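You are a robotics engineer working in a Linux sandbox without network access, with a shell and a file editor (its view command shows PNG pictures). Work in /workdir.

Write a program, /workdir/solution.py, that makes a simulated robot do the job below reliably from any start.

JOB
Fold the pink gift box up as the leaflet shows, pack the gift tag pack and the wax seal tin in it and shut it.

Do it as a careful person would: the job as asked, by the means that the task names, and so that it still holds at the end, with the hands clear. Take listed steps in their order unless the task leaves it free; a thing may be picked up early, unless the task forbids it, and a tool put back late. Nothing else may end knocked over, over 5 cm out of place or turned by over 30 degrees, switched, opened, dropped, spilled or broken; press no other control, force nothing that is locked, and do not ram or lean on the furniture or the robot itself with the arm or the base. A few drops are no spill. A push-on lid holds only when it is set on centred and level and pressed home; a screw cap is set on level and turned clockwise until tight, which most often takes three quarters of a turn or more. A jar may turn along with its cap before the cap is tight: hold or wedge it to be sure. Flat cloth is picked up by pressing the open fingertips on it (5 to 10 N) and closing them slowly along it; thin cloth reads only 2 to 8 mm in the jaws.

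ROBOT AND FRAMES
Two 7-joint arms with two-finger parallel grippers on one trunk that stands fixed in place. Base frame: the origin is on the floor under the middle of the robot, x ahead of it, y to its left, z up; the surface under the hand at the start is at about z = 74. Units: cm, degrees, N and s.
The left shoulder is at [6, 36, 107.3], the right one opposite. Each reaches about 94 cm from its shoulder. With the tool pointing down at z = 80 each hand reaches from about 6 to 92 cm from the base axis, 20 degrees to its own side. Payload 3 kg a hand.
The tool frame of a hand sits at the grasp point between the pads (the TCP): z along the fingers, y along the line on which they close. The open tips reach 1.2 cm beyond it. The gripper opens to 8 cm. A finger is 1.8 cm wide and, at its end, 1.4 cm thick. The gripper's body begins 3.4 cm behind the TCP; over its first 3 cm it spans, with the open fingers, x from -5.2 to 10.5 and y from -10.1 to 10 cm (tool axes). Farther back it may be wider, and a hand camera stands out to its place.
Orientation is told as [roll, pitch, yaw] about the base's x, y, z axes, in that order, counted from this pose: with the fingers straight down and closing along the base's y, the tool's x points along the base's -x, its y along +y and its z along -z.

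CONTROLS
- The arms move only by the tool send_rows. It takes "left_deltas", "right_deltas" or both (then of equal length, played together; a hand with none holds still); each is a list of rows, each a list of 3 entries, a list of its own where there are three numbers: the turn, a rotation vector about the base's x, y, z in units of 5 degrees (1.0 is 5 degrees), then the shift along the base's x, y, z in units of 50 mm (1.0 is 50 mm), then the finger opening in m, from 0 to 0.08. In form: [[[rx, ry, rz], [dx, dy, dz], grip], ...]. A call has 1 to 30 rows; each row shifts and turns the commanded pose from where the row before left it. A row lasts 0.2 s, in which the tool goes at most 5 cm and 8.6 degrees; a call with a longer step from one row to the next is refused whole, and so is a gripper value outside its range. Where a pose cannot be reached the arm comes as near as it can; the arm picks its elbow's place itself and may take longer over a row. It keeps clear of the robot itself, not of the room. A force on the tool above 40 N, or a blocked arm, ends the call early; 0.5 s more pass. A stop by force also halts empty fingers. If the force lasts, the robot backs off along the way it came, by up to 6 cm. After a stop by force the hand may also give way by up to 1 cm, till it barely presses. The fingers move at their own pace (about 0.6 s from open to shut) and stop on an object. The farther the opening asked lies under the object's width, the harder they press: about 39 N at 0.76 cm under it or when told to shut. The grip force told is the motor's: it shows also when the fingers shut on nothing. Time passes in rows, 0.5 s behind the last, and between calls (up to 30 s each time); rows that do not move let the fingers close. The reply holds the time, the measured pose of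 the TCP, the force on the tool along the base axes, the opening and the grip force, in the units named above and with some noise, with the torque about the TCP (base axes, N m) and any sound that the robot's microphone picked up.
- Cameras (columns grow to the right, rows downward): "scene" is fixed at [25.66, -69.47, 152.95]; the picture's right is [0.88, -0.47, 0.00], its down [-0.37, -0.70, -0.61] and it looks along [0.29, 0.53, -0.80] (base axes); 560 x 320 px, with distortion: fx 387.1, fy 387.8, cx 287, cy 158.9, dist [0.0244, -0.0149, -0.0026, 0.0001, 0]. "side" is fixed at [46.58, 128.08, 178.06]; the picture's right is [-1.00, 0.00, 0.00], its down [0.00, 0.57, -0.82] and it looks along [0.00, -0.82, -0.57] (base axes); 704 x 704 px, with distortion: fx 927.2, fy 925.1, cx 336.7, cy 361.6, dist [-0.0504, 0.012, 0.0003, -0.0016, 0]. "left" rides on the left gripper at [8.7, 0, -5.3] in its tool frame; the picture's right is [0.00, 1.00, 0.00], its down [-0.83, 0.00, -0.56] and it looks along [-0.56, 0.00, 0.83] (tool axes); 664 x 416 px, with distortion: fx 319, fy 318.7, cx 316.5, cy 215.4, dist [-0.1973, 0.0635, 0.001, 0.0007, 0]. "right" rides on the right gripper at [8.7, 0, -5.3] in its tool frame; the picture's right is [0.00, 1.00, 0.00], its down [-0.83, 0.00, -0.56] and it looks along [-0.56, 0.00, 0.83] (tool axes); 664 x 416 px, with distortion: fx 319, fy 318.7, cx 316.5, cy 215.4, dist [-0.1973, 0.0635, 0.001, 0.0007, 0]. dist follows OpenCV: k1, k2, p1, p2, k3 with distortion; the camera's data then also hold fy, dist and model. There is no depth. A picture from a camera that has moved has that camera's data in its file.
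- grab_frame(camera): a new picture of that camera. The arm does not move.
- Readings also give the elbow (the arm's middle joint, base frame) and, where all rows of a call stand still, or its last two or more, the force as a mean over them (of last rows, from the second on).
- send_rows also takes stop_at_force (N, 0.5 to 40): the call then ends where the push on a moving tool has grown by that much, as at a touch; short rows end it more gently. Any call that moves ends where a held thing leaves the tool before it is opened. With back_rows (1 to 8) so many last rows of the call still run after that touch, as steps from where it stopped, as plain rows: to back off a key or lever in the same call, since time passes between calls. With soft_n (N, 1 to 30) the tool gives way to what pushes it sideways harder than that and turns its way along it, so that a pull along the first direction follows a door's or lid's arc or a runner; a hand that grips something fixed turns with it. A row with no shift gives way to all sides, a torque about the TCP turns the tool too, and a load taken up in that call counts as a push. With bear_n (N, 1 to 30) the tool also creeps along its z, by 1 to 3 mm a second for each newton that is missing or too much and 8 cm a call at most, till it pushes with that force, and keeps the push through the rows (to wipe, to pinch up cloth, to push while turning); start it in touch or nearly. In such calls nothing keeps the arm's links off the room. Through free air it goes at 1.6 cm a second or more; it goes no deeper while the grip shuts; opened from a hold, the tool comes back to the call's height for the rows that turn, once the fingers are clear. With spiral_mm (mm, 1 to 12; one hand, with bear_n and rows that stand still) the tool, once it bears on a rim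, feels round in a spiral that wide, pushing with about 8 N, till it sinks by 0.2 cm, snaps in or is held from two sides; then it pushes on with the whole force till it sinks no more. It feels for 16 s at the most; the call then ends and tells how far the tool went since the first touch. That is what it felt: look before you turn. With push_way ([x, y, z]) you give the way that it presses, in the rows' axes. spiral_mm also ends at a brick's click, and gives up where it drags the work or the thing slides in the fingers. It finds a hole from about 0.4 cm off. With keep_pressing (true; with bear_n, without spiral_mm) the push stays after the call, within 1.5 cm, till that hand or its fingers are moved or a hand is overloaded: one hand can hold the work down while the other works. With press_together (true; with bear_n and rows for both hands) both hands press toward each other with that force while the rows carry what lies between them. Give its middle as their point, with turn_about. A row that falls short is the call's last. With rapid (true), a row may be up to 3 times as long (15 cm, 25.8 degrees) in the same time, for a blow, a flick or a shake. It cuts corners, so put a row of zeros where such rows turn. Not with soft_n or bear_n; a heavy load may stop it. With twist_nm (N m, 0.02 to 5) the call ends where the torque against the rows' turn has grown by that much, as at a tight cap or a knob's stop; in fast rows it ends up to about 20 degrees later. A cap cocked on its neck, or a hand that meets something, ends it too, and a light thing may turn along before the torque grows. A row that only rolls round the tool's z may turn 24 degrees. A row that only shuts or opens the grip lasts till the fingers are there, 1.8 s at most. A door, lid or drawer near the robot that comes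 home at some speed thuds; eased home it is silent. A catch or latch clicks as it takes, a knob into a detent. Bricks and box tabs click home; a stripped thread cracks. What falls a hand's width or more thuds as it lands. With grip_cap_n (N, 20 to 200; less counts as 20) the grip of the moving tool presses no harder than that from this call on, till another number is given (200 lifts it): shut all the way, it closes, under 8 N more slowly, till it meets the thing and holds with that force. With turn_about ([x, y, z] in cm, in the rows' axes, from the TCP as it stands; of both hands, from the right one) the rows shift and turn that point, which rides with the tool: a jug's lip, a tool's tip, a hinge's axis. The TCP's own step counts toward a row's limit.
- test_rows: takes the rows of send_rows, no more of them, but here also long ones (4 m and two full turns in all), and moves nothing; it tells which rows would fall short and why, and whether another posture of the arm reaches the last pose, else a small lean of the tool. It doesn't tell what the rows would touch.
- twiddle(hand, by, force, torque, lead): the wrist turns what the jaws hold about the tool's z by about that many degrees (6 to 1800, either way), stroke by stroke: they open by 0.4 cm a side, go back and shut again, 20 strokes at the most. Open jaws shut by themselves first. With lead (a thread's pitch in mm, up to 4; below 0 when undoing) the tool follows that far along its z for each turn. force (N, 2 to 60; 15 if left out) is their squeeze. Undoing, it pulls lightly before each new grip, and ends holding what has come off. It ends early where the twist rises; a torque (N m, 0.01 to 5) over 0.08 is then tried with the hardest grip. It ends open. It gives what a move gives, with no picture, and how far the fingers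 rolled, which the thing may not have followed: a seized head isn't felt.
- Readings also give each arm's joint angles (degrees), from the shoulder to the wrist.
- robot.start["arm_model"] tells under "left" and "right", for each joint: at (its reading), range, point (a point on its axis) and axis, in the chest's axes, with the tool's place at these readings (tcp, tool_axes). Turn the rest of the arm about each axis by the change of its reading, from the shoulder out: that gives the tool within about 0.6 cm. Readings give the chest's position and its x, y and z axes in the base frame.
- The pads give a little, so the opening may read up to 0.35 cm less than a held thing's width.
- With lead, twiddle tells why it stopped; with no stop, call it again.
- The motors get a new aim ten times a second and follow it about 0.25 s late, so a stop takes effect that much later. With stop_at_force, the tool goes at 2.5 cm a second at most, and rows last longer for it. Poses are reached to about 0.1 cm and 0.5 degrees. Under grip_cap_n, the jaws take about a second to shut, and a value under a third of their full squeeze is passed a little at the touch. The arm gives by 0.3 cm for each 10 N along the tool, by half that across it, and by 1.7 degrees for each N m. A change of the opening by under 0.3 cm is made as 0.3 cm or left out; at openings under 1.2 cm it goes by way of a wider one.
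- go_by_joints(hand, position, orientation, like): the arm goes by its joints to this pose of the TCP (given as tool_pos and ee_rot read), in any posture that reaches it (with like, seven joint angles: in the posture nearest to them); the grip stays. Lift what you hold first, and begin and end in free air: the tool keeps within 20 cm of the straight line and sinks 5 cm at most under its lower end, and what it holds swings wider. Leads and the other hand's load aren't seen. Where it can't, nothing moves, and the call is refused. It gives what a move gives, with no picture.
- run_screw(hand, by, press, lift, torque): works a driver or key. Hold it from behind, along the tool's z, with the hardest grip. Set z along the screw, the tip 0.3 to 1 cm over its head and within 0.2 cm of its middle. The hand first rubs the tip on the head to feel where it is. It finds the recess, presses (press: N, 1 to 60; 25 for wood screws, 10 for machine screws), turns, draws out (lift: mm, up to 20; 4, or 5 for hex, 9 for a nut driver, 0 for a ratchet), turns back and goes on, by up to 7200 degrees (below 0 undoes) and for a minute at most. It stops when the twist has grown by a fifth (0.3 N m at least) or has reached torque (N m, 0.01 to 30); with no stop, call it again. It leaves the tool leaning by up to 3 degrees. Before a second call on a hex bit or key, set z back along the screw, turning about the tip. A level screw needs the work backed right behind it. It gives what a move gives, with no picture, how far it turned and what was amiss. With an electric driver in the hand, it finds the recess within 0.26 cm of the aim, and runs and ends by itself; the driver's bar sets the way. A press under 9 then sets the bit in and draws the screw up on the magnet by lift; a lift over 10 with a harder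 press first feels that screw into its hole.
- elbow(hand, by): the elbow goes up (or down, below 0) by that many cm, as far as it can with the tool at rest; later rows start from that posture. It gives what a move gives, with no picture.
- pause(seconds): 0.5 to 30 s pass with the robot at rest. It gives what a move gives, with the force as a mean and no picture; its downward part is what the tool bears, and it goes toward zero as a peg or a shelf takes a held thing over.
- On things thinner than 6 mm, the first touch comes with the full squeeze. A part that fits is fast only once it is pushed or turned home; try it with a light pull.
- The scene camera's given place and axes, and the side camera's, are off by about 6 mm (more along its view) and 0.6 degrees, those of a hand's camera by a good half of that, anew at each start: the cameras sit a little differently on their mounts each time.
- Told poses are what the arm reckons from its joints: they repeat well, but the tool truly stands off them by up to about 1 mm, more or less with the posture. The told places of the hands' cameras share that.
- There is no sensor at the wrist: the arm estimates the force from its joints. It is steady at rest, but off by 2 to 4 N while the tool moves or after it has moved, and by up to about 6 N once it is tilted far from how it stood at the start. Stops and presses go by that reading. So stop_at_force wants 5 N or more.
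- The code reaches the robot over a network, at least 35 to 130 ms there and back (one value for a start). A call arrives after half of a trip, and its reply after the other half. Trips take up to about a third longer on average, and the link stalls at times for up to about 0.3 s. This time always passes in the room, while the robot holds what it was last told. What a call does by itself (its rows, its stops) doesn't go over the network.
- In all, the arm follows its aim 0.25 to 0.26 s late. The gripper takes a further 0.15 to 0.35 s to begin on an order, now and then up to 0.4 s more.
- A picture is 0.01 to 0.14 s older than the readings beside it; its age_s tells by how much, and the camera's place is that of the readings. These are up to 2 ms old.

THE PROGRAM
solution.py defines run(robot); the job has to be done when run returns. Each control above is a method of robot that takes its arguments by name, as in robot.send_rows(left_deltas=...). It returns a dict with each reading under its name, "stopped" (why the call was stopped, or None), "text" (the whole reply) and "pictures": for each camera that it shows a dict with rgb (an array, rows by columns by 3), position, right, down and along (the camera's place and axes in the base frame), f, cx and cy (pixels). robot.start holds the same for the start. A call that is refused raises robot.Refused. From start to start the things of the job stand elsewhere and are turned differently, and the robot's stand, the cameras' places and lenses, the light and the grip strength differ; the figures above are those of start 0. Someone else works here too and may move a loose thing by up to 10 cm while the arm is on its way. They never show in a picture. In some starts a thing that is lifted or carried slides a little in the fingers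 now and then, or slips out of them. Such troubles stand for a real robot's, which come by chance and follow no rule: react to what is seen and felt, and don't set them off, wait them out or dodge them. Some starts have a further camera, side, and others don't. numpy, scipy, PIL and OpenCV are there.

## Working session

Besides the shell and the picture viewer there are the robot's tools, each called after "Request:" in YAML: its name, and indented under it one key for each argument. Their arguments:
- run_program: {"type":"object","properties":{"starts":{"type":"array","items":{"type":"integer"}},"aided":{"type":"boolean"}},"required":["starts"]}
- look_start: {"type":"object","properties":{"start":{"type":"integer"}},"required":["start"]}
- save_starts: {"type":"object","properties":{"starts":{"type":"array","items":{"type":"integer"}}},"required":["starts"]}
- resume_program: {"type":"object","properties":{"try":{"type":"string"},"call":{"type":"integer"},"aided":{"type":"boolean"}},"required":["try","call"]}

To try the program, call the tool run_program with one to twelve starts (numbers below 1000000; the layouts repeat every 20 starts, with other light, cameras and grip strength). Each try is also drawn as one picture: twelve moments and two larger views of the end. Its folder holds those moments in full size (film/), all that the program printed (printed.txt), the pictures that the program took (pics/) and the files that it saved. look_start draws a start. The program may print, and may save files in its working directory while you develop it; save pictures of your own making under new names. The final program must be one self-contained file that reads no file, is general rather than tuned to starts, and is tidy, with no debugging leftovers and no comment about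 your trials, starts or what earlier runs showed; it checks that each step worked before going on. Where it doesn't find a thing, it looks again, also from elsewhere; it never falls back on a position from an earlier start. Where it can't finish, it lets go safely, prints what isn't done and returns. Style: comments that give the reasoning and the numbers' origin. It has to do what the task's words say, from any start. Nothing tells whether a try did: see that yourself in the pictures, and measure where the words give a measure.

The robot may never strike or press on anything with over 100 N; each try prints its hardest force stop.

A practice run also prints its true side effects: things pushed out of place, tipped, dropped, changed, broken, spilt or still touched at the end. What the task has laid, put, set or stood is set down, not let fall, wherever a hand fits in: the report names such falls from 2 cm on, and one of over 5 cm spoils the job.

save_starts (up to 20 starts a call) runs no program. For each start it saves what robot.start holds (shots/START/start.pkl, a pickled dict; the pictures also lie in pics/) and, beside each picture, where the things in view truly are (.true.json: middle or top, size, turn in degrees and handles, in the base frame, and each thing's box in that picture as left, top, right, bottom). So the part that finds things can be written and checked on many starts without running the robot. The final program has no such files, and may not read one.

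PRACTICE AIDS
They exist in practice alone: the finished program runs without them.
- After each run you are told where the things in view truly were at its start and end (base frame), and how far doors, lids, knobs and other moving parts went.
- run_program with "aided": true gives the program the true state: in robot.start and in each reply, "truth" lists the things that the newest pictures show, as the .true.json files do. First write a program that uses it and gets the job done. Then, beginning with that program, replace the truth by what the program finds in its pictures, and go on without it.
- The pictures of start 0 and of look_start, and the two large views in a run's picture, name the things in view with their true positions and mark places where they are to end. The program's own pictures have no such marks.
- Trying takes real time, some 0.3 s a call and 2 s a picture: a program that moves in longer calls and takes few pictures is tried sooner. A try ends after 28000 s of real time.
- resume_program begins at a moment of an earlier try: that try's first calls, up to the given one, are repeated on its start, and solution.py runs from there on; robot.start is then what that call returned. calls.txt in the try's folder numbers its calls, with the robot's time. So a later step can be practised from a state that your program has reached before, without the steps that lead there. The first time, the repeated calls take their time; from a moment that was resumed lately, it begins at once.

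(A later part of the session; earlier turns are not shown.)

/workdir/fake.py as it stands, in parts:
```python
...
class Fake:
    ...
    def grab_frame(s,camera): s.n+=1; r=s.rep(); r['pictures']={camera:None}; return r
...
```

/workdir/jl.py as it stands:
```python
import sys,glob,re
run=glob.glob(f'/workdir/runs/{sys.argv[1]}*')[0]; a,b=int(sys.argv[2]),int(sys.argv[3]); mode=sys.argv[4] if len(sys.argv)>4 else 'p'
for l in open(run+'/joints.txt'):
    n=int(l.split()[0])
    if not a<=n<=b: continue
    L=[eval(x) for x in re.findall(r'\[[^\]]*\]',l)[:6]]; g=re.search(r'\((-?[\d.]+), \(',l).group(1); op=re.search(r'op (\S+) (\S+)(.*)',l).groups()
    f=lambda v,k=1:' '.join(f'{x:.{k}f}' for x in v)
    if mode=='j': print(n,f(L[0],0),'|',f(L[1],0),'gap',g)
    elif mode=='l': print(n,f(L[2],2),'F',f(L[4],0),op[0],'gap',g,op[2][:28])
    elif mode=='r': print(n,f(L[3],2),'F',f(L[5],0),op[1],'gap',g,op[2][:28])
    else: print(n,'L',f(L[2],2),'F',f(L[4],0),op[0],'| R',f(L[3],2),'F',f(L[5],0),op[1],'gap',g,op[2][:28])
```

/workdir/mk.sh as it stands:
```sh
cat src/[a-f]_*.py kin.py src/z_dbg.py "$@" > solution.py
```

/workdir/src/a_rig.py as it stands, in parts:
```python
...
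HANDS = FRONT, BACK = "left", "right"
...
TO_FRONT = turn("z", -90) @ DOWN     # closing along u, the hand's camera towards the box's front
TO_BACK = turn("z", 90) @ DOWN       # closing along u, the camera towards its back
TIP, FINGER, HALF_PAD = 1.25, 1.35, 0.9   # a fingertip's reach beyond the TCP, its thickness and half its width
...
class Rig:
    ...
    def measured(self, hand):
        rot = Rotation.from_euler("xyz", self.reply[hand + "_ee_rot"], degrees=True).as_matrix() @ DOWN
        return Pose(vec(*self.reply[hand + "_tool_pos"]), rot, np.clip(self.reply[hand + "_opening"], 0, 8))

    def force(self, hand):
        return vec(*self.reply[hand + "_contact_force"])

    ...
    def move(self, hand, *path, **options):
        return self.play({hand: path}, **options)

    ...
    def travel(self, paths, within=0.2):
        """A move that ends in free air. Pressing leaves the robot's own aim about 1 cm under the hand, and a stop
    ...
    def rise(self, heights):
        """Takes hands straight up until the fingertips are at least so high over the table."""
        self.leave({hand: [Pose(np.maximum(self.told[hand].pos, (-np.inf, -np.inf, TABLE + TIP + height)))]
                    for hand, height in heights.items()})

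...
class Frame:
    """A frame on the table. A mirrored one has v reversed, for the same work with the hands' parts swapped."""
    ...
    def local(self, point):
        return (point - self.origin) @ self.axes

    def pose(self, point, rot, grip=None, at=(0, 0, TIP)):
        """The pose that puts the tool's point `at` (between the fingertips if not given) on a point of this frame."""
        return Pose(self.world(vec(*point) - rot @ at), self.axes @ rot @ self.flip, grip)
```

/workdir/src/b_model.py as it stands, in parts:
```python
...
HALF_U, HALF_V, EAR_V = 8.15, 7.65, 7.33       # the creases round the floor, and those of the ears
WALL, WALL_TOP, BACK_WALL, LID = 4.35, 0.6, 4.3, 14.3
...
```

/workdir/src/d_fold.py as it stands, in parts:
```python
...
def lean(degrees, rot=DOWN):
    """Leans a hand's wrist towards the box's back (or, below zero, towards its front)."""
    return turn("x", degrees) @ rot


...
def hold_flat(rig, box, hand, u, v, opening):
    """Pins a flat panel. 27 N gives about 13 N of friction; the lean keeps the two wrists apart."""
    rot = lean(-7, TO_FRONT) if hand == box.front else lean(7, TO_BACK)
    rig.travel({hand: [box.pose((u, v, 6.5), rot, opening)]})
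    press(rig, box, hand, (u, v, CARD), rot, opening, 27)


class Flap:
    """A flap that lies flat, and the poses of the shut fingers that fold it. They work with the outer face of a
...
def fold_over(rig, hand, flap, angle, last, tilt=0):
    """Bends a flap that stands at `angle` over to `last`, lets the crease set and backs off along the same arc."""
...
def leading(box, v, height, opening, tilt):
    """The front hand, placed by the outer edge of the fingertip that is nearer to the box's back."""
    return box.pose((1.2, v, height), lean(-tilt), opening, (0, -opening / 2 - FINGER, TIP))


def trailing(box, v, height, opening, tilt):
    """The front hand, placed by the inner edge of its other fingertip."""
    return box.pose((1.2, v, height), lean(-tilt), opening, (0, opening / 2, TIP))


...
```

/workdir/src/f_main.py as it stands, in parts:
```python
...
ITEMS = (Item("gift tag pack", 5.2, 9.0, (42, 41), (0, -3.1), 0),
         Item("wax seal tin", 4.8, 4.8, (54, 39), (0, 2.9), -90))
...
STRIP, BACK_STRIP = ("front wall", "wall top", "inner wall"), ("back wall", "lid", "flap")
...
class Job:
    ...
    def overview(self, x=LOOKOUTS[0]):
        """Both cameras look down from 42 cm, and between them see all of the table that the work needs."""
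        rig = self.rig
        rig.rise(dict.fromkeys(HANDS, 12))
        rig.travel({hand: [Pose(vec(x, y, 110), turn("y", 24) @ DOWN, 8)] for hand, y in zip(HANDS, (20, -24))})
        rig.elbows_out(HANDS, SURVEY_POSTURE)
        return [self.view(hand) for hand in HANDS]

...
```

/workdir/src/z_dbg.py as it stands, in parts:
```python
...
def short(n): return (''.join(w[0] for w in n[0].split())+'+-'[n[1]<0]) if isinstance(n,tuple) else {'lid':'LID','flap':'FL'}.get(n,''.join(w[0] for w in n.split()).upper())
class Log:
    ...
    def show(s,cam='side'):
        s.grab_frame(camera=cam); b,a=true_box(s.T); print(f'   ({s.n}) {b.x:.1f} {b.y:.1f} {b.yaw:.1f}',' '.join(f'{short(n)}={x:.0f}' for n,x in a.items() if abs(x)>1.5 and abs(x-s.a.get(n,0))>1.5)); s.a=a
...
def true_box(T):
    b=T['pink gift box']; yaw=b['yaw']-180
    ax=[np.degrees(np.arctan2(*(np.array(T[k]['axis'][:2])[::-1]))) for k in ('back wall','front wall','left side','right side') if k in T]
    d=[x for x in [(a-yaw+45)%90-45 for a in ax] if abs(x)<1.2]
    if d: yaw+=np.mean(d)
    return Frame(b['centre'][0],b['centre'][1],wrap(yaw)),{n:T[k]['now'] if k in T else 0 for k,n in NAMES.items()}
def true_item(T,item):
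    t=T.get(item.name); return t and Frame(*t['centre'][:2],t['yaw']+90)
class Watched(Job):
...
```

View /workdir/tmp/o.png

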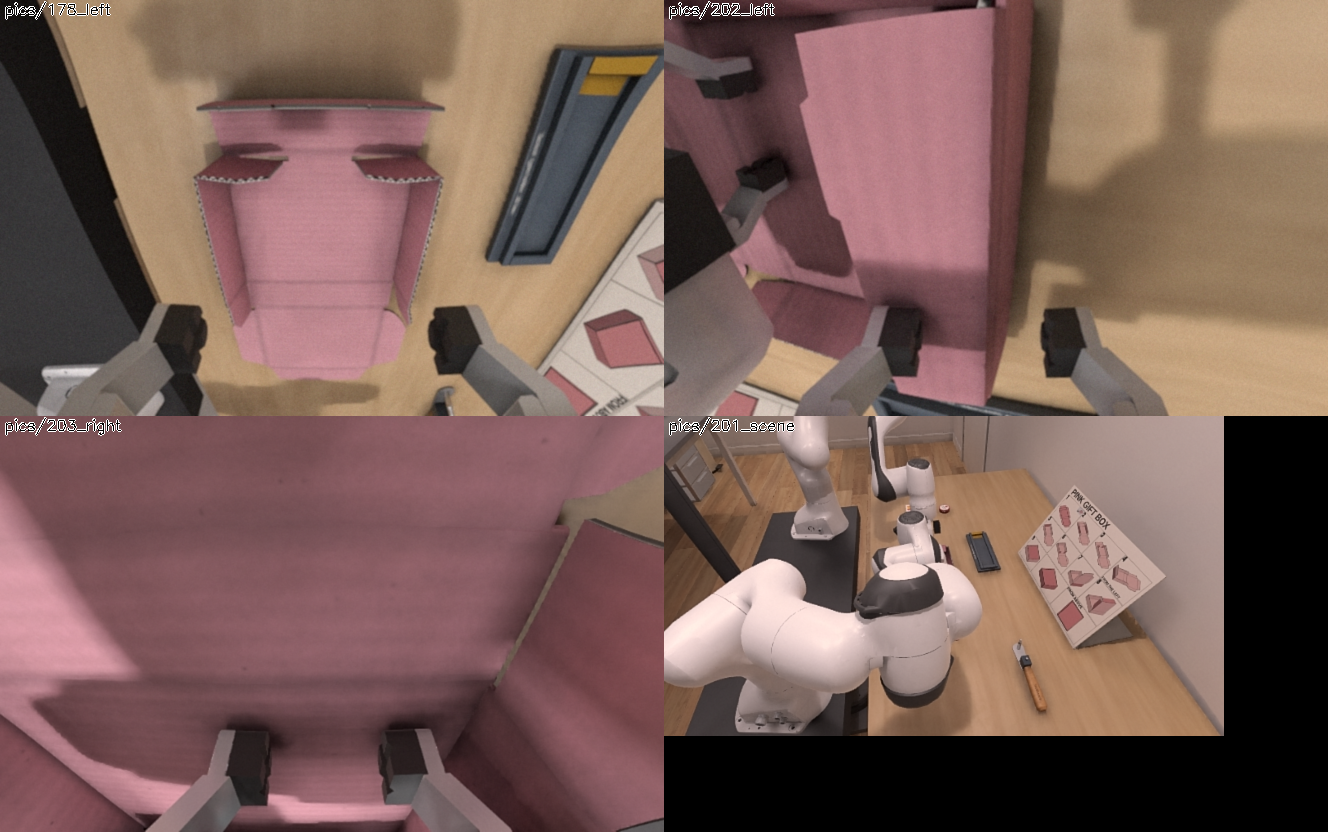

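```bash
cd /workdir; for d in runs/08[0-3]_* runs/07[5-9]_*; do [ -f $d/states.txt ] && python - $d <<'EOF'
import sys
d=sys.argv[1]; out=[]
for l in open(d+'/states.txt'):
    k,n,st=l.split(' ',2); st=eval(st)
    if k in '2 4 5 7'.split(): out.append(f"{k}:{st['angles']['side',1]:.0f}/{st['angles']['side',-1]:.0f}")
p=open(d+'/printed.txt').read()
if out: print(d[5:],*out, 'lockstops',p.count('locking'))
EOF
done; grep -h "s[+-]=" runs/08[23]*/printed.txt | head -40
```

```text
082_start109 2:0/84 4:83/84 5:83/84 7:82/84 lockstops 0
082_start111 2:-0/83 4:82/84 5:83/84 7:82/83 lockstops 0
082_start112 2:-0/83 4:82/83 5:83/84 7:82/83 lockstops 0
082_start114 2:0/84 4:82/84 5:82/85 7:82/84 lockstops 0
083_start115 2:-0/84 4:82/84 5:83/85 7:82/84 lockstops 0
083_start116 2:-0/84 4:82/84 5:82/84 7:82/83 lockstops 0
083_start118 2:-0/84 4:82/84 5:83/85 7:82/84 lockstops 0
083_start119 2:-0/83 4:82/83 5:82/83 7:82/82 lockstops 0
083_start132 2:-0/82 4:82/82 5:82/83 7:81/82 lockstops 0
077_start101 2:-0/83 4:82/83 5:83/84 7:82/83 lockstops 0
077_start102 2:0/84 4:83/83 5:83/84 7:83/83 lockstops 0
077_start105 2:0/79 4:83/78 5:83/78 7:80/78 lockstops 0
077_start107 2:-0/84 4:82/84 5:82/84 7:81/83 lockstops 0
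[62|97]S 47.8 -13.8 4.5 q0.97 s-=84 fe-=-20 be-=-17
[92|152] 42.1 3.0 -1.0 q0.99 s+=83 fe+=-18 be+=-14
[74|117]S 53.1 -15.1 -32.3 q0.97 s-=83 fe-=-20 be-=-18
[103|174] 45.8 2.9 -0.7 q0.99 s+=83 fe+=-14 be+=-12
[62|105]S 42.9 -27.9 -15.9 q0.99 s-=83 fe-=-20 be-=-20
[104|186] 42.1 2.8 -0.6 q0.95 s+=82 fe+=-16 be+=-13
[65|108]S 55.1 -16.2 -40.2 q0.98 s-=84 fe-=-21 be-=-20
[93|163] 46.0 2.8 -0.5 q0.96 s+=82 fe+=-13 be+=-9
[63|105]S 44.4 -5.8 -32.3 q0.99 s-=85 fe-=-22 be-=-20
[92|159] 42.0 3.0 -0.9 q0.98 s+=82 fe+=-14 be+=-12
[63|105]S 48.6 -22.5 2.3 q0.99 s-=84 fe-=-19 be-=-18
[92|161] 42.1 2.9 -0.7 q0.99 s+=82 fe+=-13 be+=-10
[62|103]S 46.0 -18.4 -20.9 q0.99 s-=84 fe-=-26 be-=-25
[91|160] 45.9 2.8 -1.3 q1.00 s+=82 fe+=-13 be+=-13
[61|103]S 47.1 -23.3 -7.1 q0.99 s-=83 fe-=-16 be-=-16
[90|160] 45.9 3.0 -0.7 q0.99 s+=82 fe+=-14 be+=-10
[62|103]S 42.9 -27.8 -16.1 q0.99 s-=82 fe-=-14 be-=-13
[90|159] 41.9 2.9 -1.0 q1.00 s+=82 fe+=-14 be+=-12
```

```bash
cd /workdir; grep -o "s[+-]=[0-9]*/[0-9]*" runs/0[5-8]*/printed.txt | awk -F: '{a[$1]=a[$1]" "$2} END{for(k in a) print k,a[k]}' | sort | sed 's/runs.//; s/.printed.txt//' | cut -c1-120 | tail -50; cat runs/077_start105/printed.txt | head -40
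```

```text
063_start17  s-=86/86 s+=82/84
063_start6  s-=84/84 s+=83/84
071_start10  s+=84/84 s-=83/84
071_start13  s-=83/84 s+=82/83
071_start3  s-=84/85 s+=82/83
071_start8  s-=85/86 s+=82/84
== 0 clear_table
[14|24]C 42.5 -16.6 20.9 q1.00 
   mounts [ 0.16  0.12 -0.09  0.07  0.02 -0.03] [-0.42  0.36 -0.23  0.05  0.06  0.22]
   14 pack 35.6 13.7 16 s0.84 
   14 tin 50.1 14.3 0 s0.81 
   17 pack 35.6 13.9 12 s0.80 
   26 pack 42.2 41.0 4 s0.81 
   29 tin 50.0 14.2 0 s0.91 
   38 tin 53.7 39.1 0 s0.90 
[44|74]S 42.5 -16.6 20.9 q1.00 
== 1 fold_first_side
   56 right hand(row 17: the arm would meet the other arm; short by 0.6 cm and 0.0 degrees)
   58 right handjoint 4 at its end (1 is at the shoulder); short by 1.7 cm and 0.0 degrees)
[64|116]S 42.7 -16.7 21.8 q1.00 s-=79 fe-=-0 be-=-0
== 2 place_blank
[76|142]S 42.3 3.1 0.3 q1.00 
== 3 fold_second_side
[93|177] 42.2 3.0 -0.5 q1.00 s+=83 fe+=-17 be+=-13
== 4 fold_front_ears
[121|226] 42.2 2.9 -0.5 q1.00 fe+=91 fe-=90
== 5 fold_front_wall
[138|260] 42.2 2.8 -0.6 q1.00 FW=47 WT=4 IW=3
== 6 fold_inner_wall
[148|280] 42.3 2.7 -0.5 q0.97 FW=16 WT=15 IW=52
== 7 lock_inner_wall
   177 heard: click, click
[182|327] 42.3 2.8 -0.3 q1.00 FW=90 WT=79 IW=100
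== 8 fold_back_ears
[200|362] 42.2 2.8 -0.3 q0.99 be+=75 be-=70
== 9 move_box_along
[208|376] 43.5 18.8 0.2 q0.99 
== 10 fold_back_wall
[232|422] 43.4 19.0 0.8 q1.00 BW=14 LID=21 FL=16
   239 right hand(row 12: the arm would meet the other arm; short by 1.3 cm and 3.0 degrees)
[246|450] 43.5 18.4 1.1 q0.99 BW=31 LID=21 FL=15
== 11 fold_wings_and_flap
[260|478] 43.5 18.4 1.2 q0.99 BW=10 LID=22 FL=16
[299|557] 43.6 17.9 1.2 q0.99 w+=92 w-=92 BW=18 LID=8 FL=69
[313|588] 43.6 17.7 1.4 q0.99 BW=28 LID=13 FL=69
== 12 pack_items
```

```bash
cd /workdir; for s in 201 202 207 209 211 212 214 215 218; do echo $s $(grep grab runs/088_start$s/calls.txt | awk '{printf "%s ",$1}'); done
cat > tmp/x.py <<'EOF'
def run(robot):
    R=Log(robot); job=Watched(R); rig=job.rig
    R.show('left')
EOF
sh mk.sh tmp/x.py
```

```text
201 5 6 9 11 13 17 26 29 38 42 43 60 61 72 73 90 117 133 143 240 258 266 290 300 314 352 354 368 371 380 383 392 411 413
202 5 6 9 11 14 18 27 30 40 44 45 62 63 75 76 93 118 133 149 159 211 229 237 261 271 285 323 325 340 343 352 355 364 383 385
207 5 6 9 11 14 18 27 30 39 44 45 63 64 76 77 94 121 137 147 161 194 212 220 244 269 280 294 331 333 347 350 359 362 371 390 392
209 5 6 9 11 13 17 26 29 38 41 42 59 60 72 73 89 116 133 144 158 188 206 214 238 248 263 301 303 317 320 329 332 341 360 362
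211 5 6 9 11 13 17 26 29 38 42 43 60 61 78 79 91 92 109 136 153 164 197 215 223 247 257 271 309 312 326 329 338 341 350 370 372
212 5 6 9 11 13 17 26 30 39 43 44 62 63 74 75 91 120 136 146 161 193 211 219 243 253 267 304 306 320 323 333 336 345 365 367
214 5 6 9 11 13 17 26 29 38 42 43 60 61 72 73 90 117 135 145 186 204 212 236 246 261 299 301 315 318 327 330 339 358 360
215 5 6 9 11 13 17 25 28 31 40 43 52 56 57 75 76 88 89 106 133 149 159 209 227 235 260 270 284 321 323 337 340 349 352 361 380 382
218 5 6 9 11 14 18 27 30 39 43 44 62 63 75 76 92 118 135 145 180 198 207 231 241 255 295 297 311 314 323 326 335 354 356
```

Request:
resume_program:
  try: "088_start207"
  call: 147
  aided: true

```text
start 207: the program ran to its end; ended at 272 s after 1 calls; force stops 0; side effects: none; picture: runs/090_start207/film.png
truly, at the start (base frame, cm): pink gift box middle [42.8, -18.6, 74.1], turned 158.0 degrees; gift tag pack middle [37.2, 13.9, 74.8], turned 80.0 degrees; pink gift box inside top [42.8, -18.7, 74.3], turned 158.0 degrees; wax seal tin middle [50.8, 11.3, 74.8], turned -96.0 degrees; iron type holder middle [64.0, 4.0, 75.0], turned -90.0 degrees; pink gift box inner wall middle [48.3, -4.9, 74.1], turned to 0.0 degrees (shut 90.0, open 0.0); pink gift box wall top middle [47.4, -7.2, 74.1], turned to -0.0 degrees (shut 90.0, open 0.0); pink gift box front wall middle [46.5, -9.5, 74.1], turned to -0.0 degrees (shut 90.0, open 0.0); pink gift box right front ear middle [37.0, -5.4, 74.1], turned to -0.0 degrees (shut 90.0, open 0.0); pink gift box left back ear middle [48.8, -31.5, 74.1], turned to 0.0 degrees (shut 90.0, open 0.0); pink gift box left front ear middle [56.1, -13.1, 74.1], turned to -0.0 degrees (shut 90.0, open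 0.0); pink gift box back wall middle [39.2, -27.7, 74.1], turned to -0.0 degrees (shut 90.0, open 0.0); pink gift box left side middle [52.4, -22.4, 74.1], turned to 0.0 degrees (shut 90.0, open 0.0); pink gift box left lid wing middle [44.3, -40.1, 74.1], turned to 0.0 degrees (shut 90.0, open 0.0); pink gift box lid middle [35.7, -36.3, 74.1], turned to 0.0 degrees (shut 90.0, open 0.0); pink gift box right back ear middle [29.7, -23.8, 74.1], turned to 0.0 degrees (shut 90.0, open 0.0)
truly, at the end (base frame, cm): pink gift box middle [42.0, 2.8, 74.2], turned 179.0 degrees; gift tag pack middle [41.8, 41.0, 74.8], turned 91.0 degrees; pink gift box inside top [42.0, 2.7, 74.3], turned 179.0 degrees; wax seal tin middle [54.2, 39.1, 74.8], turned -96.0 degrees; pink gift box inner wall middle [42.1, 15.5, 78.0], turned to 57.0 degrees (shut 90.0, open 0.0); pink gift box left front ear middle [47.8, 10.2, 76.6], turned to 88.0 degrees (shut 90.0, open 0.0); pink gift box right front ear middle [36.4, 10.3, 76.6], turned to 88.5 degrees (shut 90.0, open 0.0); pink gift box wall top middle [42.1, 14.9, 75.7], turned to 4.8 degrees (shut 90.0, open 0.0); pink gift box lid flap middle [41.6, -25.2, 74.1], turned to 0.0 degrees (shut 90.0, open 0.0); pink gift box front wall middle [42.1, 12.5, 74.9], turned to 19.7 degrees (shut 90.0, open 0.0); pink gift box left side middle [50.4, 2.7, 76.3], turned to 83.4 degrees (shut 90.0, open 0.0); pink gift box right side middle [33.6, 2.9, 76.3], turned to 83.8 degrees (shut 90.0, open 0.0); pink gift box lid middle [41.7, -16.3, 74.1], turned to 0.1 degrees (shut 90.0, open 0.0); pink gift box left lid wing middle [51.0, -16.7, 74.2], turned to 0.0 degrees (shut 90.0, open 0.0); pink gift box right lid wing middle [32.4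, -16.5, 74.2], turned to 0.0 degrees (shut 90.0, open 0.0); pink gift box back wall middle [41.8, -7.0, 74.2], turned to -0.1 degrees (shut 90.0, open 0.0)
truly, parts that move: pink gift box inner wall turns from 90 (shut) to 0 (open) degrees: 0 at the start, 0 to 103.5 on the way, 57 at the end; pink gift box wall top turns from 90 (shut) to 0 (open) degrees: -0 at the start, -0 to 16.4 on the way, 4.8 at the end; pink gift box front wall turns from 90 (shut) to 0 (open) degrees: -0 at the start, -0 to 92.1 on the way, 19.7 at the end; pink gift box right front ear turns from 90 (shut) to 0 (open) degrees: -0 at the start, -43.3 to 157.6 on the way, 88.5 at the end; pink gift box left back ear turns from 90 (shut) to 0 (open) degrees: 0 at the start, -40.4 to 0.2 on the way, -16.6 at the end; pink gift box left front ear turns from 90 (shut) to 0 (open) degrees: -0 at the start, -40.4 to 156.2 on the way, 88 at the end; pink gift box back wall turns from 90 (shut) to 0 (open) degrees: -0 at the start, -0.6 to 0.2 on the way, -0.1 at the end; pink gift box left side turns from 90 (shut) to 0 (open) degrees: 0 at the start, -0.1 to 149.8 on the way, 83.4 at the end
   (1) 42.0 2.8 -0.6 s+=83 s-=84 fe+=88 fe-=88 FW=20 WT=5 IW=57
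```

```bash
cd /workdir; sed -n 147,162p runs/088_start207/calls.txt; cat > tmp/x.py <<'EOF'
def run(robot):
    R=Log(robot); job=Watched(R); rig=job.rig
    R.show('left')
    box,ang=true_box(R.T); job.box=box; job.angles.update(ang)
    rig.travel({FRONT: [leading(box, 17, 9, 4.2, 0)], BACK: [box.pose((-3.6, -6, 8), lean(7, TO_BACK), 3.6)]})
    hold_flat(rig, box, BACK, -3.6, -4.9, 3.6)
    over = (13, 4), (11.5, 4.7), (10, 5.5), (8.2, 6.1), (6.4, 6.2), (4.8, 5.8), (3.7, 5.1)
    rig.move(FRONT, leading(box, 16, 4, 4.2, 0), *[leading(box, *p, 4.2, 12) for p in over], step=1.2)
    print(rig.force(FRONT)); R.show('scene')
    try:
      for p in (8.6, 3.4, 3.9, 12), (8.4, 2.7, 3.7, 12), (8.1, 2.0, 3.1, 10), (7.9, 1.7, 2.1, 8), (7.9, 1.8, 1.5, 6):
        rig.move(FRONT, trailing(box, *p), trailing(box, *p)); print(p, rig.force(FRONT), rig.force(BACK), rig.measured(FRONT).grip); R.show('scene')
    except Hitch as h:
        print(h); R.show('scene'); R.show('left'); R.show('right')
EOF
sh mk.sh tmp/x.py
```

```text
147 272.2 s grab_frame
148 277.2 s send_rows
149 277.9 s send_rows
150 279.7 s send_rows
151 281.3 s send_rows
152 285.9 s send_rows
153 287.4 s send_rows
154 288.3 s send_rows
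155 289.8 s send_rows
156 290.9 s send_rows
157 292.0 s send_rows
158 293.2 s send_rows
159 294.4 s send_rows
160 297.4 s send_rows
161 297.5 s grab_frame
162 301.5 s send_rows
```

Request:
resume_program:
  try: "088_start207"
  call: 147
  aided: true

```text
start 207: the program ran to its end; ended at 291 s after 17 calls; force stops 0; side effects: gift box is still touched; gift box front is still touched; gift box inner is still touched; picture: runs/091_start207/film.png
truly, at the start (base frame, cm): pink gift box middle [42.8, -18.6, 74.1], turned 158.0 degrees; gift tag pack middle [37.2, 13.9, 74.8], turned 80.0 degrees; pink gift box inside top [42.8, -18.7, 74.3], turned 158.0 degrees; wax seal tin middle [50.8, 11.3, 74.8], turned -96.0 degrees; iron type holder middle [64.0, 4.0, 75.0], turned -90.0 degrees; pink gift box inner wall middle [48.3, -4.9, 74.1], turned to 0.0 degrees (shut 90.0, open 0.0); pink gift box wall top middle [47.4, -7.2, 74.1], turned to -0.0 degrees (shut 90.0, open 0.0); pink gift box front wall middle [46.5, -9.5, 74.1], turned to -0.0 degrees (shut 90.0, open 0.0); pink gift box right front ear middle [37.0, -5.4, 74.1], turned to -0.0 degrees (shut 90.0, open 0.0); pink gift box left back ear middle [48.8, -31.5, 74.1], turned to 0.0 degrees (shut 90.0, open 0.0); pink gift box left front ear middle [56.1, -13.1, 74.1], turned to -0.0 degrees (shut 90.0, open 0.0); pink gift box back wall middle [39.2, -27.7, 74.1], turned to -0.0 degrees (shut 90.0, open 0.0); pink gift box left side middle [52.4, -22.4, 74.1], turned to 0.0 degrees (shut 90.0, open 0.0); pink gift box left lid wing middle [44.3, -40.1, 74.1], turned to 0.0 degrees (shut 90.0, open 0.0); pink gift box lid middle [35.7, -36.3, 74.1], turned to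 0.0 degrees (shut 90.0, open 0.0); pink gift box right back ear middle [29.7, -23.8, 74.1], turned to 0.0 degrees (shut 90.0, open 0.0)
truly, at the end (base frame, cm): pink gift box middle [42.0, 3.0, 74.1], turned 179.0 degrees; gift tag pack middle [41.8, 41.0, 74.8], turned 91.0 degrees; pink gift box inside top [42.0, 2.8, 74.3], turned 179.0 degrees; wax seal tin middle [54.2, 39.1, 74.8], turned -96.0 degrees; pink gift box inner wall middle [42.0, 9.5, 77.0], turned to 124.2 degrees (shut 90.0, open 0.0); pink gift box front wall middle [42.0, 10.6, 76.3], turned to 90.4 degrees (shut 90.0, open 0.0); pink gift box wall top middle [42.0, 10.4, 78.7], turned to 35.0 degrees (shut 90.0, open 0.0); pink gift box left front ear middle [47.6, 10.2, 76.5], turned to 89.8 degrees (shut 90.0, open 0.0); pink gift box back wall middle [41.9, -6.8, 74.1], turned to 0.3 degrees (shut 90.0, open 0.0); pink gift box right front ear middle [36.5, 10.4, 76.5], turned to 89.8 degrees (shut 90.0, open 0.0); pink gift box right side middle [33.7, 3.1, 76.3], turned to 86.3 degrees (shut 90.0, open 0.0); pink gift box right back ear middle [32.8, -6.6, 76.2], turned to -17.5 degrees (shut 90.0, open 0.0); pink gift box left side middle [50.3, 2.9, 76.3], turned to 86.3 degrees (shut 90.0, open 0.0); pink gift box left back ear middle [50.8, -6.8, 76.2], turned to -16.5 degrees (shut 90.0, open 0.0); pink gift box lid middle [41.8, -16.1, 74.2], turned to -0.3 degrees (shut 90.0, open 0.0); pink gift box right lid wing middle [32.4, -16.3, 74.2], turned to 0.0 degrees (shut 90.0, open 0.0)
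truly, parts that move: pink gift box inner wall turns from 90 (shut) to 0 (open) degrees: 0 at the start, 0 to 124.2 on the way, 124.2 at the end; pink gift box wall top turns from 90 (shut) to 0 (open) degrees: -0 at the start, -0 to 35 on the way, 35 at the end; pink gift box front wall turns from 90 (shut) to 0 (open) degrees: -0 at the start, -0 to 90.6 on the way, 90.4 at the end; pink gift box right front ear turns from 90 (shut) to 0 (open) degrees: -0 at the start, -0 to 90.7 on the way, 89.8 at the end; pink gift box left back ear turns from 90 (shut) to 0 (open) degrees: 0 at the start, -16.6 to 0 on the way, -16.5 at the end; pink gift box left front ear turns from 90 (shut) to 0 (open) degrees: -0 at the start, -0 to 90.8 on the way, 89.8 at the end; pink gift box back wall turns from 90 (shut) to 0 (open) degrees: -0 at the start, -0.1 to 0.3 on the way, 0.3 at the end; pink gift box left side turns from 90 (shut) to 0 (open) degrees: 0 at the start, 0 to 86.3 on the way, 86.3 at the end
   (1) 42.0 2.8 -0.6 s+=83 s-=84 fe+=88 fe-=88 FW=20 WT=5 IW=57
[1.  2.3 2.6]
   (7) 42.0 2.9 -0.6 fe+=91 fe-=91 be+=-17 be-=-18 FW=91 WT=11 IW=88
(8.6, 3.4, 3.9, 12) [0.6 1.4 2.1] [-1.4 -4.3 26.4] 3.86
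   (9) 42.0 2.9 -0.6 IW=98
(8.4, 2.7, 3.7, 12) [1.1 0.4 1.8] [-1.4 -4.2 26.3] 3.86
   (11) 42.0 2.9 -0.6 IW=108
(8.1, 2.0, 3.1, 10) [ 1.1 -2.5  2.7] [-1.1 -2.7 25.9] 3.13
   (13) 42.0 2.9 -0.6 IW=119
(7.9, 1.7, 2.1, 8) [ 0.3 -1.8  7.5] [ 0.5 -2.5 25.6] 2.37
   (15) 42.0 3.0 -0.6 WT=26
(7.9, 1.8, 1.5, 6) [-1.1 -0.4  5.4] [ 0.2 -3.9 28.4] 1.7
   (17) 42.0 3.0 -0.6 WT=35 IW=124
```

```bash
cd /workdir; sed -n 144,159p runs/088_start209/calls.txt | tr '\n' ';'; echo; sed -n 146,162p runs/088_start212/calls.txt | tr '\n' ';'; cat runs/088_start2{07,09,12}/printed.txt;  cat > tmp/x.py <<'EOF'
def run(robot):
    R=Log(robot); job=Watched(R); rig=job.rig
    print(robot.start['text'][-900:])
    R.show('scene'); R.show('left')
    box,ang=true_box(R.T)
    for h in HANDS:
        m=rig.measured(h); print(h,box.local(m.pos),box.local(m.pos+m.rot@(0,m.grip/2,TIP)),m.grip,rig.force(h))
EOF
sh mk.sh tmp/x.py
```

```text
144 258.9 s grab_frame;145 263.9 s send_rows;146 264.7 s send_rows;147 266.4 s send_rows;148 268.0 s send_rows;149 272.5 s send_rows;150 274.0 s send_rows;151 274.9 s send_rows;152 276.4 s send_rows;153 277.4 s send_rows;154 278.3 s send_rows;155 279.5 s send_rows;156 280.6 s send_rows;157 283.6 s send_rows;158 283.7 s grab_frame;159 288.6 s send_rows;
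146 271.9 s grab_frame;147 277.1 s send_rows;148 277.8 s send_rows;149 278.6 s send_rows;150 280.3 s send_rows;151 281.9 s send_rows;152 286.4 s send_rows;153 287.9 s send_rows;154 288.9 s send_rows;155 290.3 s send_rows;156 291.3 s send_rows;157 292.3 s send_rows;158 293.2 s send_rows;159 294.4 s send_rows;160 297.3 s send_rows;161 297.4 s grab_frame;162 303.2 s send_rows;locking the inner wall: stopped in row 2 (left hand): the force on the tool passed its limit at 40 N (the readings are from after the stop)
The box is folded, packed and shut.
locking the inner wall: stopped in row 2 (left hand): the force on the tool passed its limit at 40 N (the readings are from after the stop)
The box is folded, packed and shut.
locking the inner wall: stopped in row 2 (left hand): the force on the tool passed its limit at 40 N (the readings are from after the stop)
The box is folded, packed and shut.
```

Request:
resume_program:
  try: "088_start207"
  call: 156
  aided: true

```text
start 207: the program ran to its end; ended at 291 s after 2 calls; force stops 1, the hardest at 40 N; side effects: gift box is still touched; gift box front is still touched; gift box inner is still touched; picture: runs/092_start207/film.png
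truly, at the start (base frame, cm): pink gift box middle [42.8, -18.6, 74.1], turned 158.0 degrees; gift tag pack middle [37.2, 13.9, 74.8], turned 80.0 degrees; pink gift box inside top [42.8, -18.7, 74.3], turned 158.0 degrees; wax seal tin middle [50.8, 11.3, 74.8], turned -96.0 degrees; iron type holder middle [64.0, 4.0, 75.0], turned -90.0 degrees; pink gift box inner wall middle [48.3, -4.9, 74.1], turned to 0.0 degrees (shut 90.0, open 0.0); pink gift box wall top middle [47.4, -7.2, 74.1], turned to -0.0 degrees (shut 90.0, open 0.0); pink gift box front wall middle [46.5, -9.5, 74.1], turned to -0.0 degrees (shut 90.0, open 0.0); pink gift box right front ear middle [37.0, -5.4, 74.1], turned to -0.0 degrees (shut 90.0, open 0.0); pink gift box left back ear middle [48.8, -31.5, 74.1], turned to 0.0 degrees (shut 90.0, open 0.0); pink gift box left front ear middle [56.1, -13.1, 74.1], turned to -0.0 degrees (shut 90.0, open 0.0); pink gift box back wall middle [39.2, -27.7, 74.1], turned to -0.0 degrees (shut 90.0, open 0.0); pink gift box left side middle [52.4, -22.4, 74.1], turned to 0.0 degrees (shut 90.0, open 0.0); pink gift box left lid wing middle [44.3, -40.1, 74.1], turned to 0.0 degrees (shut 90.0, open 0.0); pink gift box lid middle [35.7, -36.3, 74.1], turned to 0.0 degrees (shut 90.0, open 0.0); pink gift box right back ear middle [29.7, -23.8, 74.1], turned to 0.0 degrees (shut 90.0, open 0.0)
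truly, at the end (base frame, cm): pink gift box middle [42.0, 2.9, 74.1], turned 179.0 degrees; gift tag pack middle [41.8, 41.0, 74.8], turned 91.0 degrees; pink gift box inside top [42.0, 2.7, 74.3], turned 179.0 degrees; wax seal tin middle [54.2, 39.1, 74.8], turned -96.0 degrees; pink gift box inner wall middle [42.1, 9.0, 77.4], turned to 121.2 degrees (shut 90.0, open 0.0); pink gift box wall top middle [42.1, 10.4, 78.8], turned to 21.3 degrees (shut 90.0, open 0.0); pink gift box front wall middle [42.1, 10.6, 76.3], turned to 89.8 degrees (shut 90.0, open 0.0); pink gift box left front ear middle [47.7, 10.2, 76.5], turned to 89.5 degrees (shut 90.0, open 0.0); pink gift box back wall middle [41.9, -6.9, 74.2], turned to 0.1 degrees (shut 90.0, open 0.0); pink gift box right side middle [33.6, 3.0, 76.3], turned to 84.7 degrees (shut 90.0, open 0.0); pink gift box right front ear middle [36.4, 10.3, 76.5], turned to 89.5 degrees (shut 90.0, open 0.0); pink gift box right back ear middle [32.8, -6.7, 76.2], turned to -17.5 degrees (shut 90.0, open 0.0); pink gift box left side middle [50.3, 2.8, 76.3], turned to 84.6 degrees (shut 90.0, open 0.0); pink gift box left back ear middle [50.9, -6.9, 76.2], turned to -16.5 degrees (shut 90.0, open 0.0); pink gift box lid middle [41.7, -16.2, 74.2], turned to -0.1 degrees (shut 90.0, open 0.0); pink gift box right lid wing middle [32.4, -16.4, 74.2], turned to 0.0 degrees (shut 90.0, open 0.0)
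truly, parts that move: pink gift box inner wall turns from 90 (shut) to 0 (open) degrees: 0 at the start, 0 to 121.3 on the way, 121.2 at the end; pink gift box wall top turns from 90 (shut) to 0 (open) degrees: -0 at the start, -0 to 21.3 on the way, 21.3 at the end; pink gift box front wall turns from 90 (shut) to 0 (open) degrees: -0 at the start, -0 to 90.6 on the way, 89.8 at the end; pink gift box right front ear turns from 90 (shut) to 0 (open) degrees: -0 at the start, -0 to 90.7 on the way, 89.5 at the end; pink gift box left back ear turns from 90 (shut) to 0 (open) degrees: 0 at the start, -16.6 to 0 on the way, -16.5 at the end; pink gift box left front ear turns from 90 (shut) to 0 (open) degrees: -0 at the start, -0 to 90.8 on the way, 89.5 at the end; pink gift box back wall turns from 90 (shut) to 0 (open) degrees: -0 at the start, -0.1 to 0.3 on the way, 0.1 at the end; pink gift box left side turns from 90 (shut) to 0 (open) degrees: 0 at the start, 0 to 84.6 on the way, 84.6 at the end
, 77.56]
left_ee_rot: [-8.9, -0.2, -0.8]
left_contact_force: [-0.7, 0.1, -0.5]
left_moment: [0.04, -0.11, 0.09]
left_opening: 2.51
left_grasp_force: 19.7
left_joint angles: [-21.0, 34.8, 43.0, 141.4, -58.4, 17.0, 72.0]
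left_elbow: [29.5, 38.99, 129.78]
right_tool_pos: [38.43, -2.01, 75.64]
right_ee_rot: [0.1, -6.6, 88.8]
right_contact_force: [-0.2, 0.3, 2.7]
right_moment: [-0.03, -0.11, 0.08]
right_opening: 3.54
right_grasp_force: 0.1
right_joint angles: [-28.3, 60.4, 61.3, 134.9, -87.1, 43.4, 9.4]
right_elbow: [35.31, -43.61, 119.49]
left joints allow a turn about the tool's z of: [290.0, -120.0]
chest position: [0.0, 0.02, 107.3]
chest axes: [[1.0, 0.0, 0.0], [0.0, 1.0, 0.0], [0.0, 0.0, 1.0]]
stops so far: 1, the hardest at 40 N
stopped in row 2 (left hand): the force on the tool passed its limit at 40 N (the readings are from after the stop); the commanded pose is now the measured one
   (1) 42.0 2.9 -0.6 s+=84 s-=85 fe+=90 fe-=90 be+=-16 be-=-18 FW=90 WT=21 IW=121
   (2) 42.0 2.9 -0.6 
left [1.27 6.71 3.56] [1.28 7.76 2.13] 2.51 [-0.7  0.1 -0.5]
right [-3.52 -4.95  1.64] [-5.29 -4.78  0.4 ] 3.54 [-0.2  0.3  2.7]
```

```bash
cd /workdir; grep grab runs/088_start205/calls.txt | awk '{printf "%s ",$1}'; cat >> src/z_dbg.py <<'EOF'
def from_truth(job):
    R=job.rig.robot; job.overview(); 
    for c in HANDS: R.grab_frame(camera=c)
    job.box,a=true_box(R.T); job.angles.update(a); job.bench=Frame(job.box.x,3)
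    job.items={i:true_item(R.T,i) or Frame(*i.parking) for i in ITEMS}
def sides(job,tag=''):
    R=job.rig.robot; R.grab_frame(camera='scene'); a=true_box(R.T)[1]; print(tag,R.n,' '.join(f"{short(n)}={a[n]:.0f}" for n in a if n[0] in('side','front ear','back ear') or n in STRIP))
EOF
cat > tmp/x.py <<'EOF'
FIRST=3; LAST=6
setup=from_truth
_fe=fold_ear
def fold_ear(rig,*a): sides(J[0],'pinched'); _fe(rig,*a); sides(J[0],'ear')
J=[]
def setup(job): J.append(job); from_truth(job); sides(job,'start')
for nm in 'fold_side','release','lift_front','crease_inner_wall','raise_edge':
    def w(f,nm=nm):
        def g(*a,**k): f(*a,**k); sides(J[0],nm)
        return g
    globals()[nm]=w(globals()[nm])
EOF
sh mk.sh tmp/x.py
```

```text
5 6 9 11 13 17 26 29 38 42 43 62 63 74 75 92 119 135 145 155 167 179 192 205 219 
```

Request:
resume_program:
  try: "088_start205"
  call: 75
  aided: true

```text
start 205: the program ran to its end; ended at 409 s after 140 calls; force stops 0; side effects: none; picture: runs/093_start205/film.png
truly, at the start (base frame, cm): pink gift box middle [42.5, -16.6, 74.1], turned -159.0 degrees; gift tag pack middle [35.5, 13.8, 74.8], turned 104.0 degrees; pink gift box inside top [42.6, -16.8, 74.3], turned -159.0 degrees; wax seal tin middle [50.1, 14.2, 74.8], turned -73.0 degrees; pink gift box left lid wing middle [58.2, -31.4, 74.1], turned to 0.0 degrees (shut 90.0, open 0.0); pink gift box left back ear middle [55.6, -22.1, 74.1], turned to 0.0 degrees (shut 90.0, open 0.0); pink gift box lid middle [49.4, -34.5, 74.1], turned to 0.0 degrees (shut 90.0, open 0.0); roller handle middle [64.0, -41.1, 76.5], turned -90.0 degrees; pink gift box back wall middle [46.1, -25.8, 74.1], turned to -0.0 degrees (shut 90.0, open 0.0); pink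 gift box lid flap middle [52.5, -42.8, 74.1], turned to 0.0 degrees (shut 90.0, open 0.0); pink gift box left side middle [52.2, -13.0, 74.1], turned to 0.0 degrees (shut 90.0, open 0.0); pink gift box right lid wing middle [40.8, -38.1, 74.1], turned to 0.0 degrees (shut 90.0, open 0.0); pink gift box right back ear middle [36.4, -29.4, 74.1], turned to 0.0 degrees (shut 90.0, open 0.0); gift box leaflet middle [87.7, -14.4, 87.3], turned -87.0 degrees; iron type holder middle [64.0, 9.0, 75.0], turned -90.0 degrees; pink gift box left front ear middle [48.6, -3.6, 74.1], turned to -0.0 degrees (shut 90.0, open 0.0)
truly, at the end (base frame, cm): pink gift box middle [42.0, 2.7, 74.2], turned 179.0 degrees; gift tag pack middle [42.1, 41.2, 74.8], turned 89.0 degrees; pink gift box inside top [42.0, 2.6, 74.3], turned 179.0 degrees; wax seal tin middle [54.3, 39.1, 74.8], turned -73.0 degrees; pink gift box inner wall middle [42.2, 15.3, 78.1], turned to 55.6 degrees (shut 90.0, open 0.0); pink gift box right front ear middle [36.0, 10.1, 77.0], turned to 91.5 degrees (shut 90.0, open 0.0); pink gift box left front ear middle [48.1, 10.0, 76.8], turned to 90.1 degrees (shut 90.0, open 0.0); pink gift box wall top middle [42.2, 14.7, 75.8], turned to 5.2 degrees (shut 90.0, open 0.0); pink gift box front wall middle [42.2, 12.4, 74.9], turned to 21.0 degrees (shut 90.0, open 0.0); pink gift box lid flap middle [41.7, -25.2, 74.2], turned to 0.0 degrees (shut 90.0, open 0.0); pink gift box left side middle [50.6, 2.6, 76.3], turned to 78.9 degrees (shut 90.0, open 0.0); pink gift box right side middle [33.3, 2.8, 76.2], turned to 73.6 degrees (shut 90.0, open 0.0); pink gift box lid middle [41.8, -16.4, 74.1], turned to 0.1 degrees (shut 90.0, open 0.0); pink gift box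 right lid wing middle [32.4, -16.5, 74.2], turned to 0.3 degrees (shut 90.0, open 0.0); pink gift box left lid wing middle [51.1, -16.8, 74.2], turned to 0.0 degrees (shut 90.0, open 0.0); pink gift box right back ear middle [33.2, -6.9, 76.2], turned to 0.3 degrees (shut 90.0, open 0.0)
truly, parts that move: pink gift box left lid wing turns from 90 (shut) to 0 (open) degrees: 0 at the start, 0 to 0 on the way, 0 at the end; pink gift box left back ear turns from 90 (shut) to 0 (open) degrees: 0 at the start, -34.2 to 0.7 on the way, -6.6 at the end; pink gift box lid turns from 90 (shut) to 0 (open) degrees: 0 at the start, -0.1 to 0.1 on the way, 0.1 at the end; pink gift box back wall turns from 90 (shut) to 0 (open) degrees: -0 at the start, -0.5 to 0.2 on the way, -0.1 at the end; pink gift box lid flap turns from 90 (shut) to 0 (open) degrees: 0 at the start, 0 to 0 on the way, 0 at the end; pink gift box left side turns from 90 (shut) to 0 (open) degrees: 0 at the start, 0 to 148.2 on the way, 78.9 at the end; pink gift box right lid wing turns from 90 (shut) to 0 (open) degrees: 0 at the start, 0 to 0.3 on the way, 0.3 at the end; pink gift box right back ear turns from 90 (shut) to 0 (open) degrees: 0 at the start, 0 to 0.7 on the way, 0.3 at the end
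start 7 s+=0 s-=0 fe+=0 fe-=0 be+=0 be-=0 FW=0 WT=-0 IW=-0
== 3 fold_second_side
raise_edge 19 s+=35 s-=74 fe+=0 fe-=0 be+=0 be-=0 FW=0 WT=-0 IW=-0
fold_side 23 s+=83 s-=74 fe+=-13 fe-=0 be+=-13 be-=0 FW=0 WT=-0 IW=-0
[38|204] 42.1 2.8 -0.8 q0.75 err 0.11 -0.20 -0.2 s+=85/83 fe+=-12/-13 be+=-9/-13
== 4 fold_front_ears
pinched 43 s+=86 s-=74 fe+=-13 fe-=0 be+=-0 be-=0 FW=0 WT=-0 IW=-0
ear 50 s+=85 s-=74 fe+=90 fe-=0 be+=0 be-=0 FW=0 WT=-0 IW=-0
release 53 s+=84 s-=74 fe+=90 fe-=0 be+=-6 be-=0 FW=0 WT=-0 IW=-0
pinched 58 s+=83 s-=86 fe+=90 fe-=0 be+=-6 be-=0 FW=0 WT=-0 IW=-0
ear 65 s+=83 s-=86 fe+=90 fe-=92 be+=-6 be-=0 FW=0 WT=-0 IW=-0
release 68 s+=83 s-=74 fe+=90 fe-=92 be+=-7 be-=0 FW=0 WT=-0 IW=-0
[83|287] 42.2 2.8 -0.9 q0.75 err 0.07 -0.25 -0.3 fe+=90/90 fe-=69/92
== 5 fold_front_wall
raise_edge 95 s+=83 s-=74 fe+=90 fe-=92 be+=-7 be-=0 FW=27 WT=14 IW=13
lift_front 99 s+=79 s-=74 fe+=90 fe-=92 be+=-7 be-=0 FW=48 WT=4 IW=1
[114|348] 42.1 2.8 -0.8 q0.79 err 0.01 -0.28 -0.2 FW=44/48 WT=7/4 IW=6/1
== 6 fold_inner_wall
crease_inner_wall 123 s+=79 s-=74 fe+=90 fe-=92 be+=-7 be-=0 FW=21 WT=5 IW=56
[140|409] 42.0 2.3 -1.0 q0.78 err 0.04 -0.44 -0.5 FW=17/21 WT=13/5 IW=55/56
DONE -0.293872188167715 -0.12240429256249744
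```

```bash
cd /workdir; python jl.py 093_start205 19 23 p | cut -c1-220; cat > tmp/x.py <<'EOF'
def run(robot):
    R=Log(robot); job=Watched(R); rig=job.rig
    from_truth(job); box=job.box; sides(job,'start')
    def fold(s,angle,last,dwell):
        rig.travel({box.front: [box.pose((-2.2 * s, 4, 8), lean(-7, TO_FRONT), 7)], box.back: [box.pose((12 * s, -8, 8), TO_BACK, 0)]})
        hold_flat(rig, box, box.front, -2.2 * s, 4, 7)
        w=rig.wait
        def wait(t): w(dwell); print('force',rig.force(BACK)); sides(job,'held')
        rig.wait=wait
        fold_over(rig, box.back, Flap(box, (HALF_U * s, -6.2), (s, 0), WALL, TO_BACK), angle, last)
        rig.wait=w; rig.rise({FRONT:8}); w(2); sides(job,f'{s} {last} {dwell}')
    fold(-1,74,164,3); fold(-1,74,164,3); fold(-1,74,164,15)
    fold(1,0,164,10); fold(1,80,170,3); fold(1,80,175,3)
EOF
sh mk.sh tmp/x.py
```

```text
20 L 40.03 7.15 75.60 F -2 1 26 7.01 | R 48.66 -2.98 77.35 F 4 -3 18 0.0 gap 2.5  
21 L 40.03 7.15 75.60 F -2 1 26 7.01 | R 48.54 -2.98 77.16 F 2 -2 14 0.0 gap 2.5  
22 L 40.03 7.14 75.60 F -3 0 25 7.0 | R 53.80 -3.09 81.85 F 1 -1 -1 0.0 gap 5.4  
```

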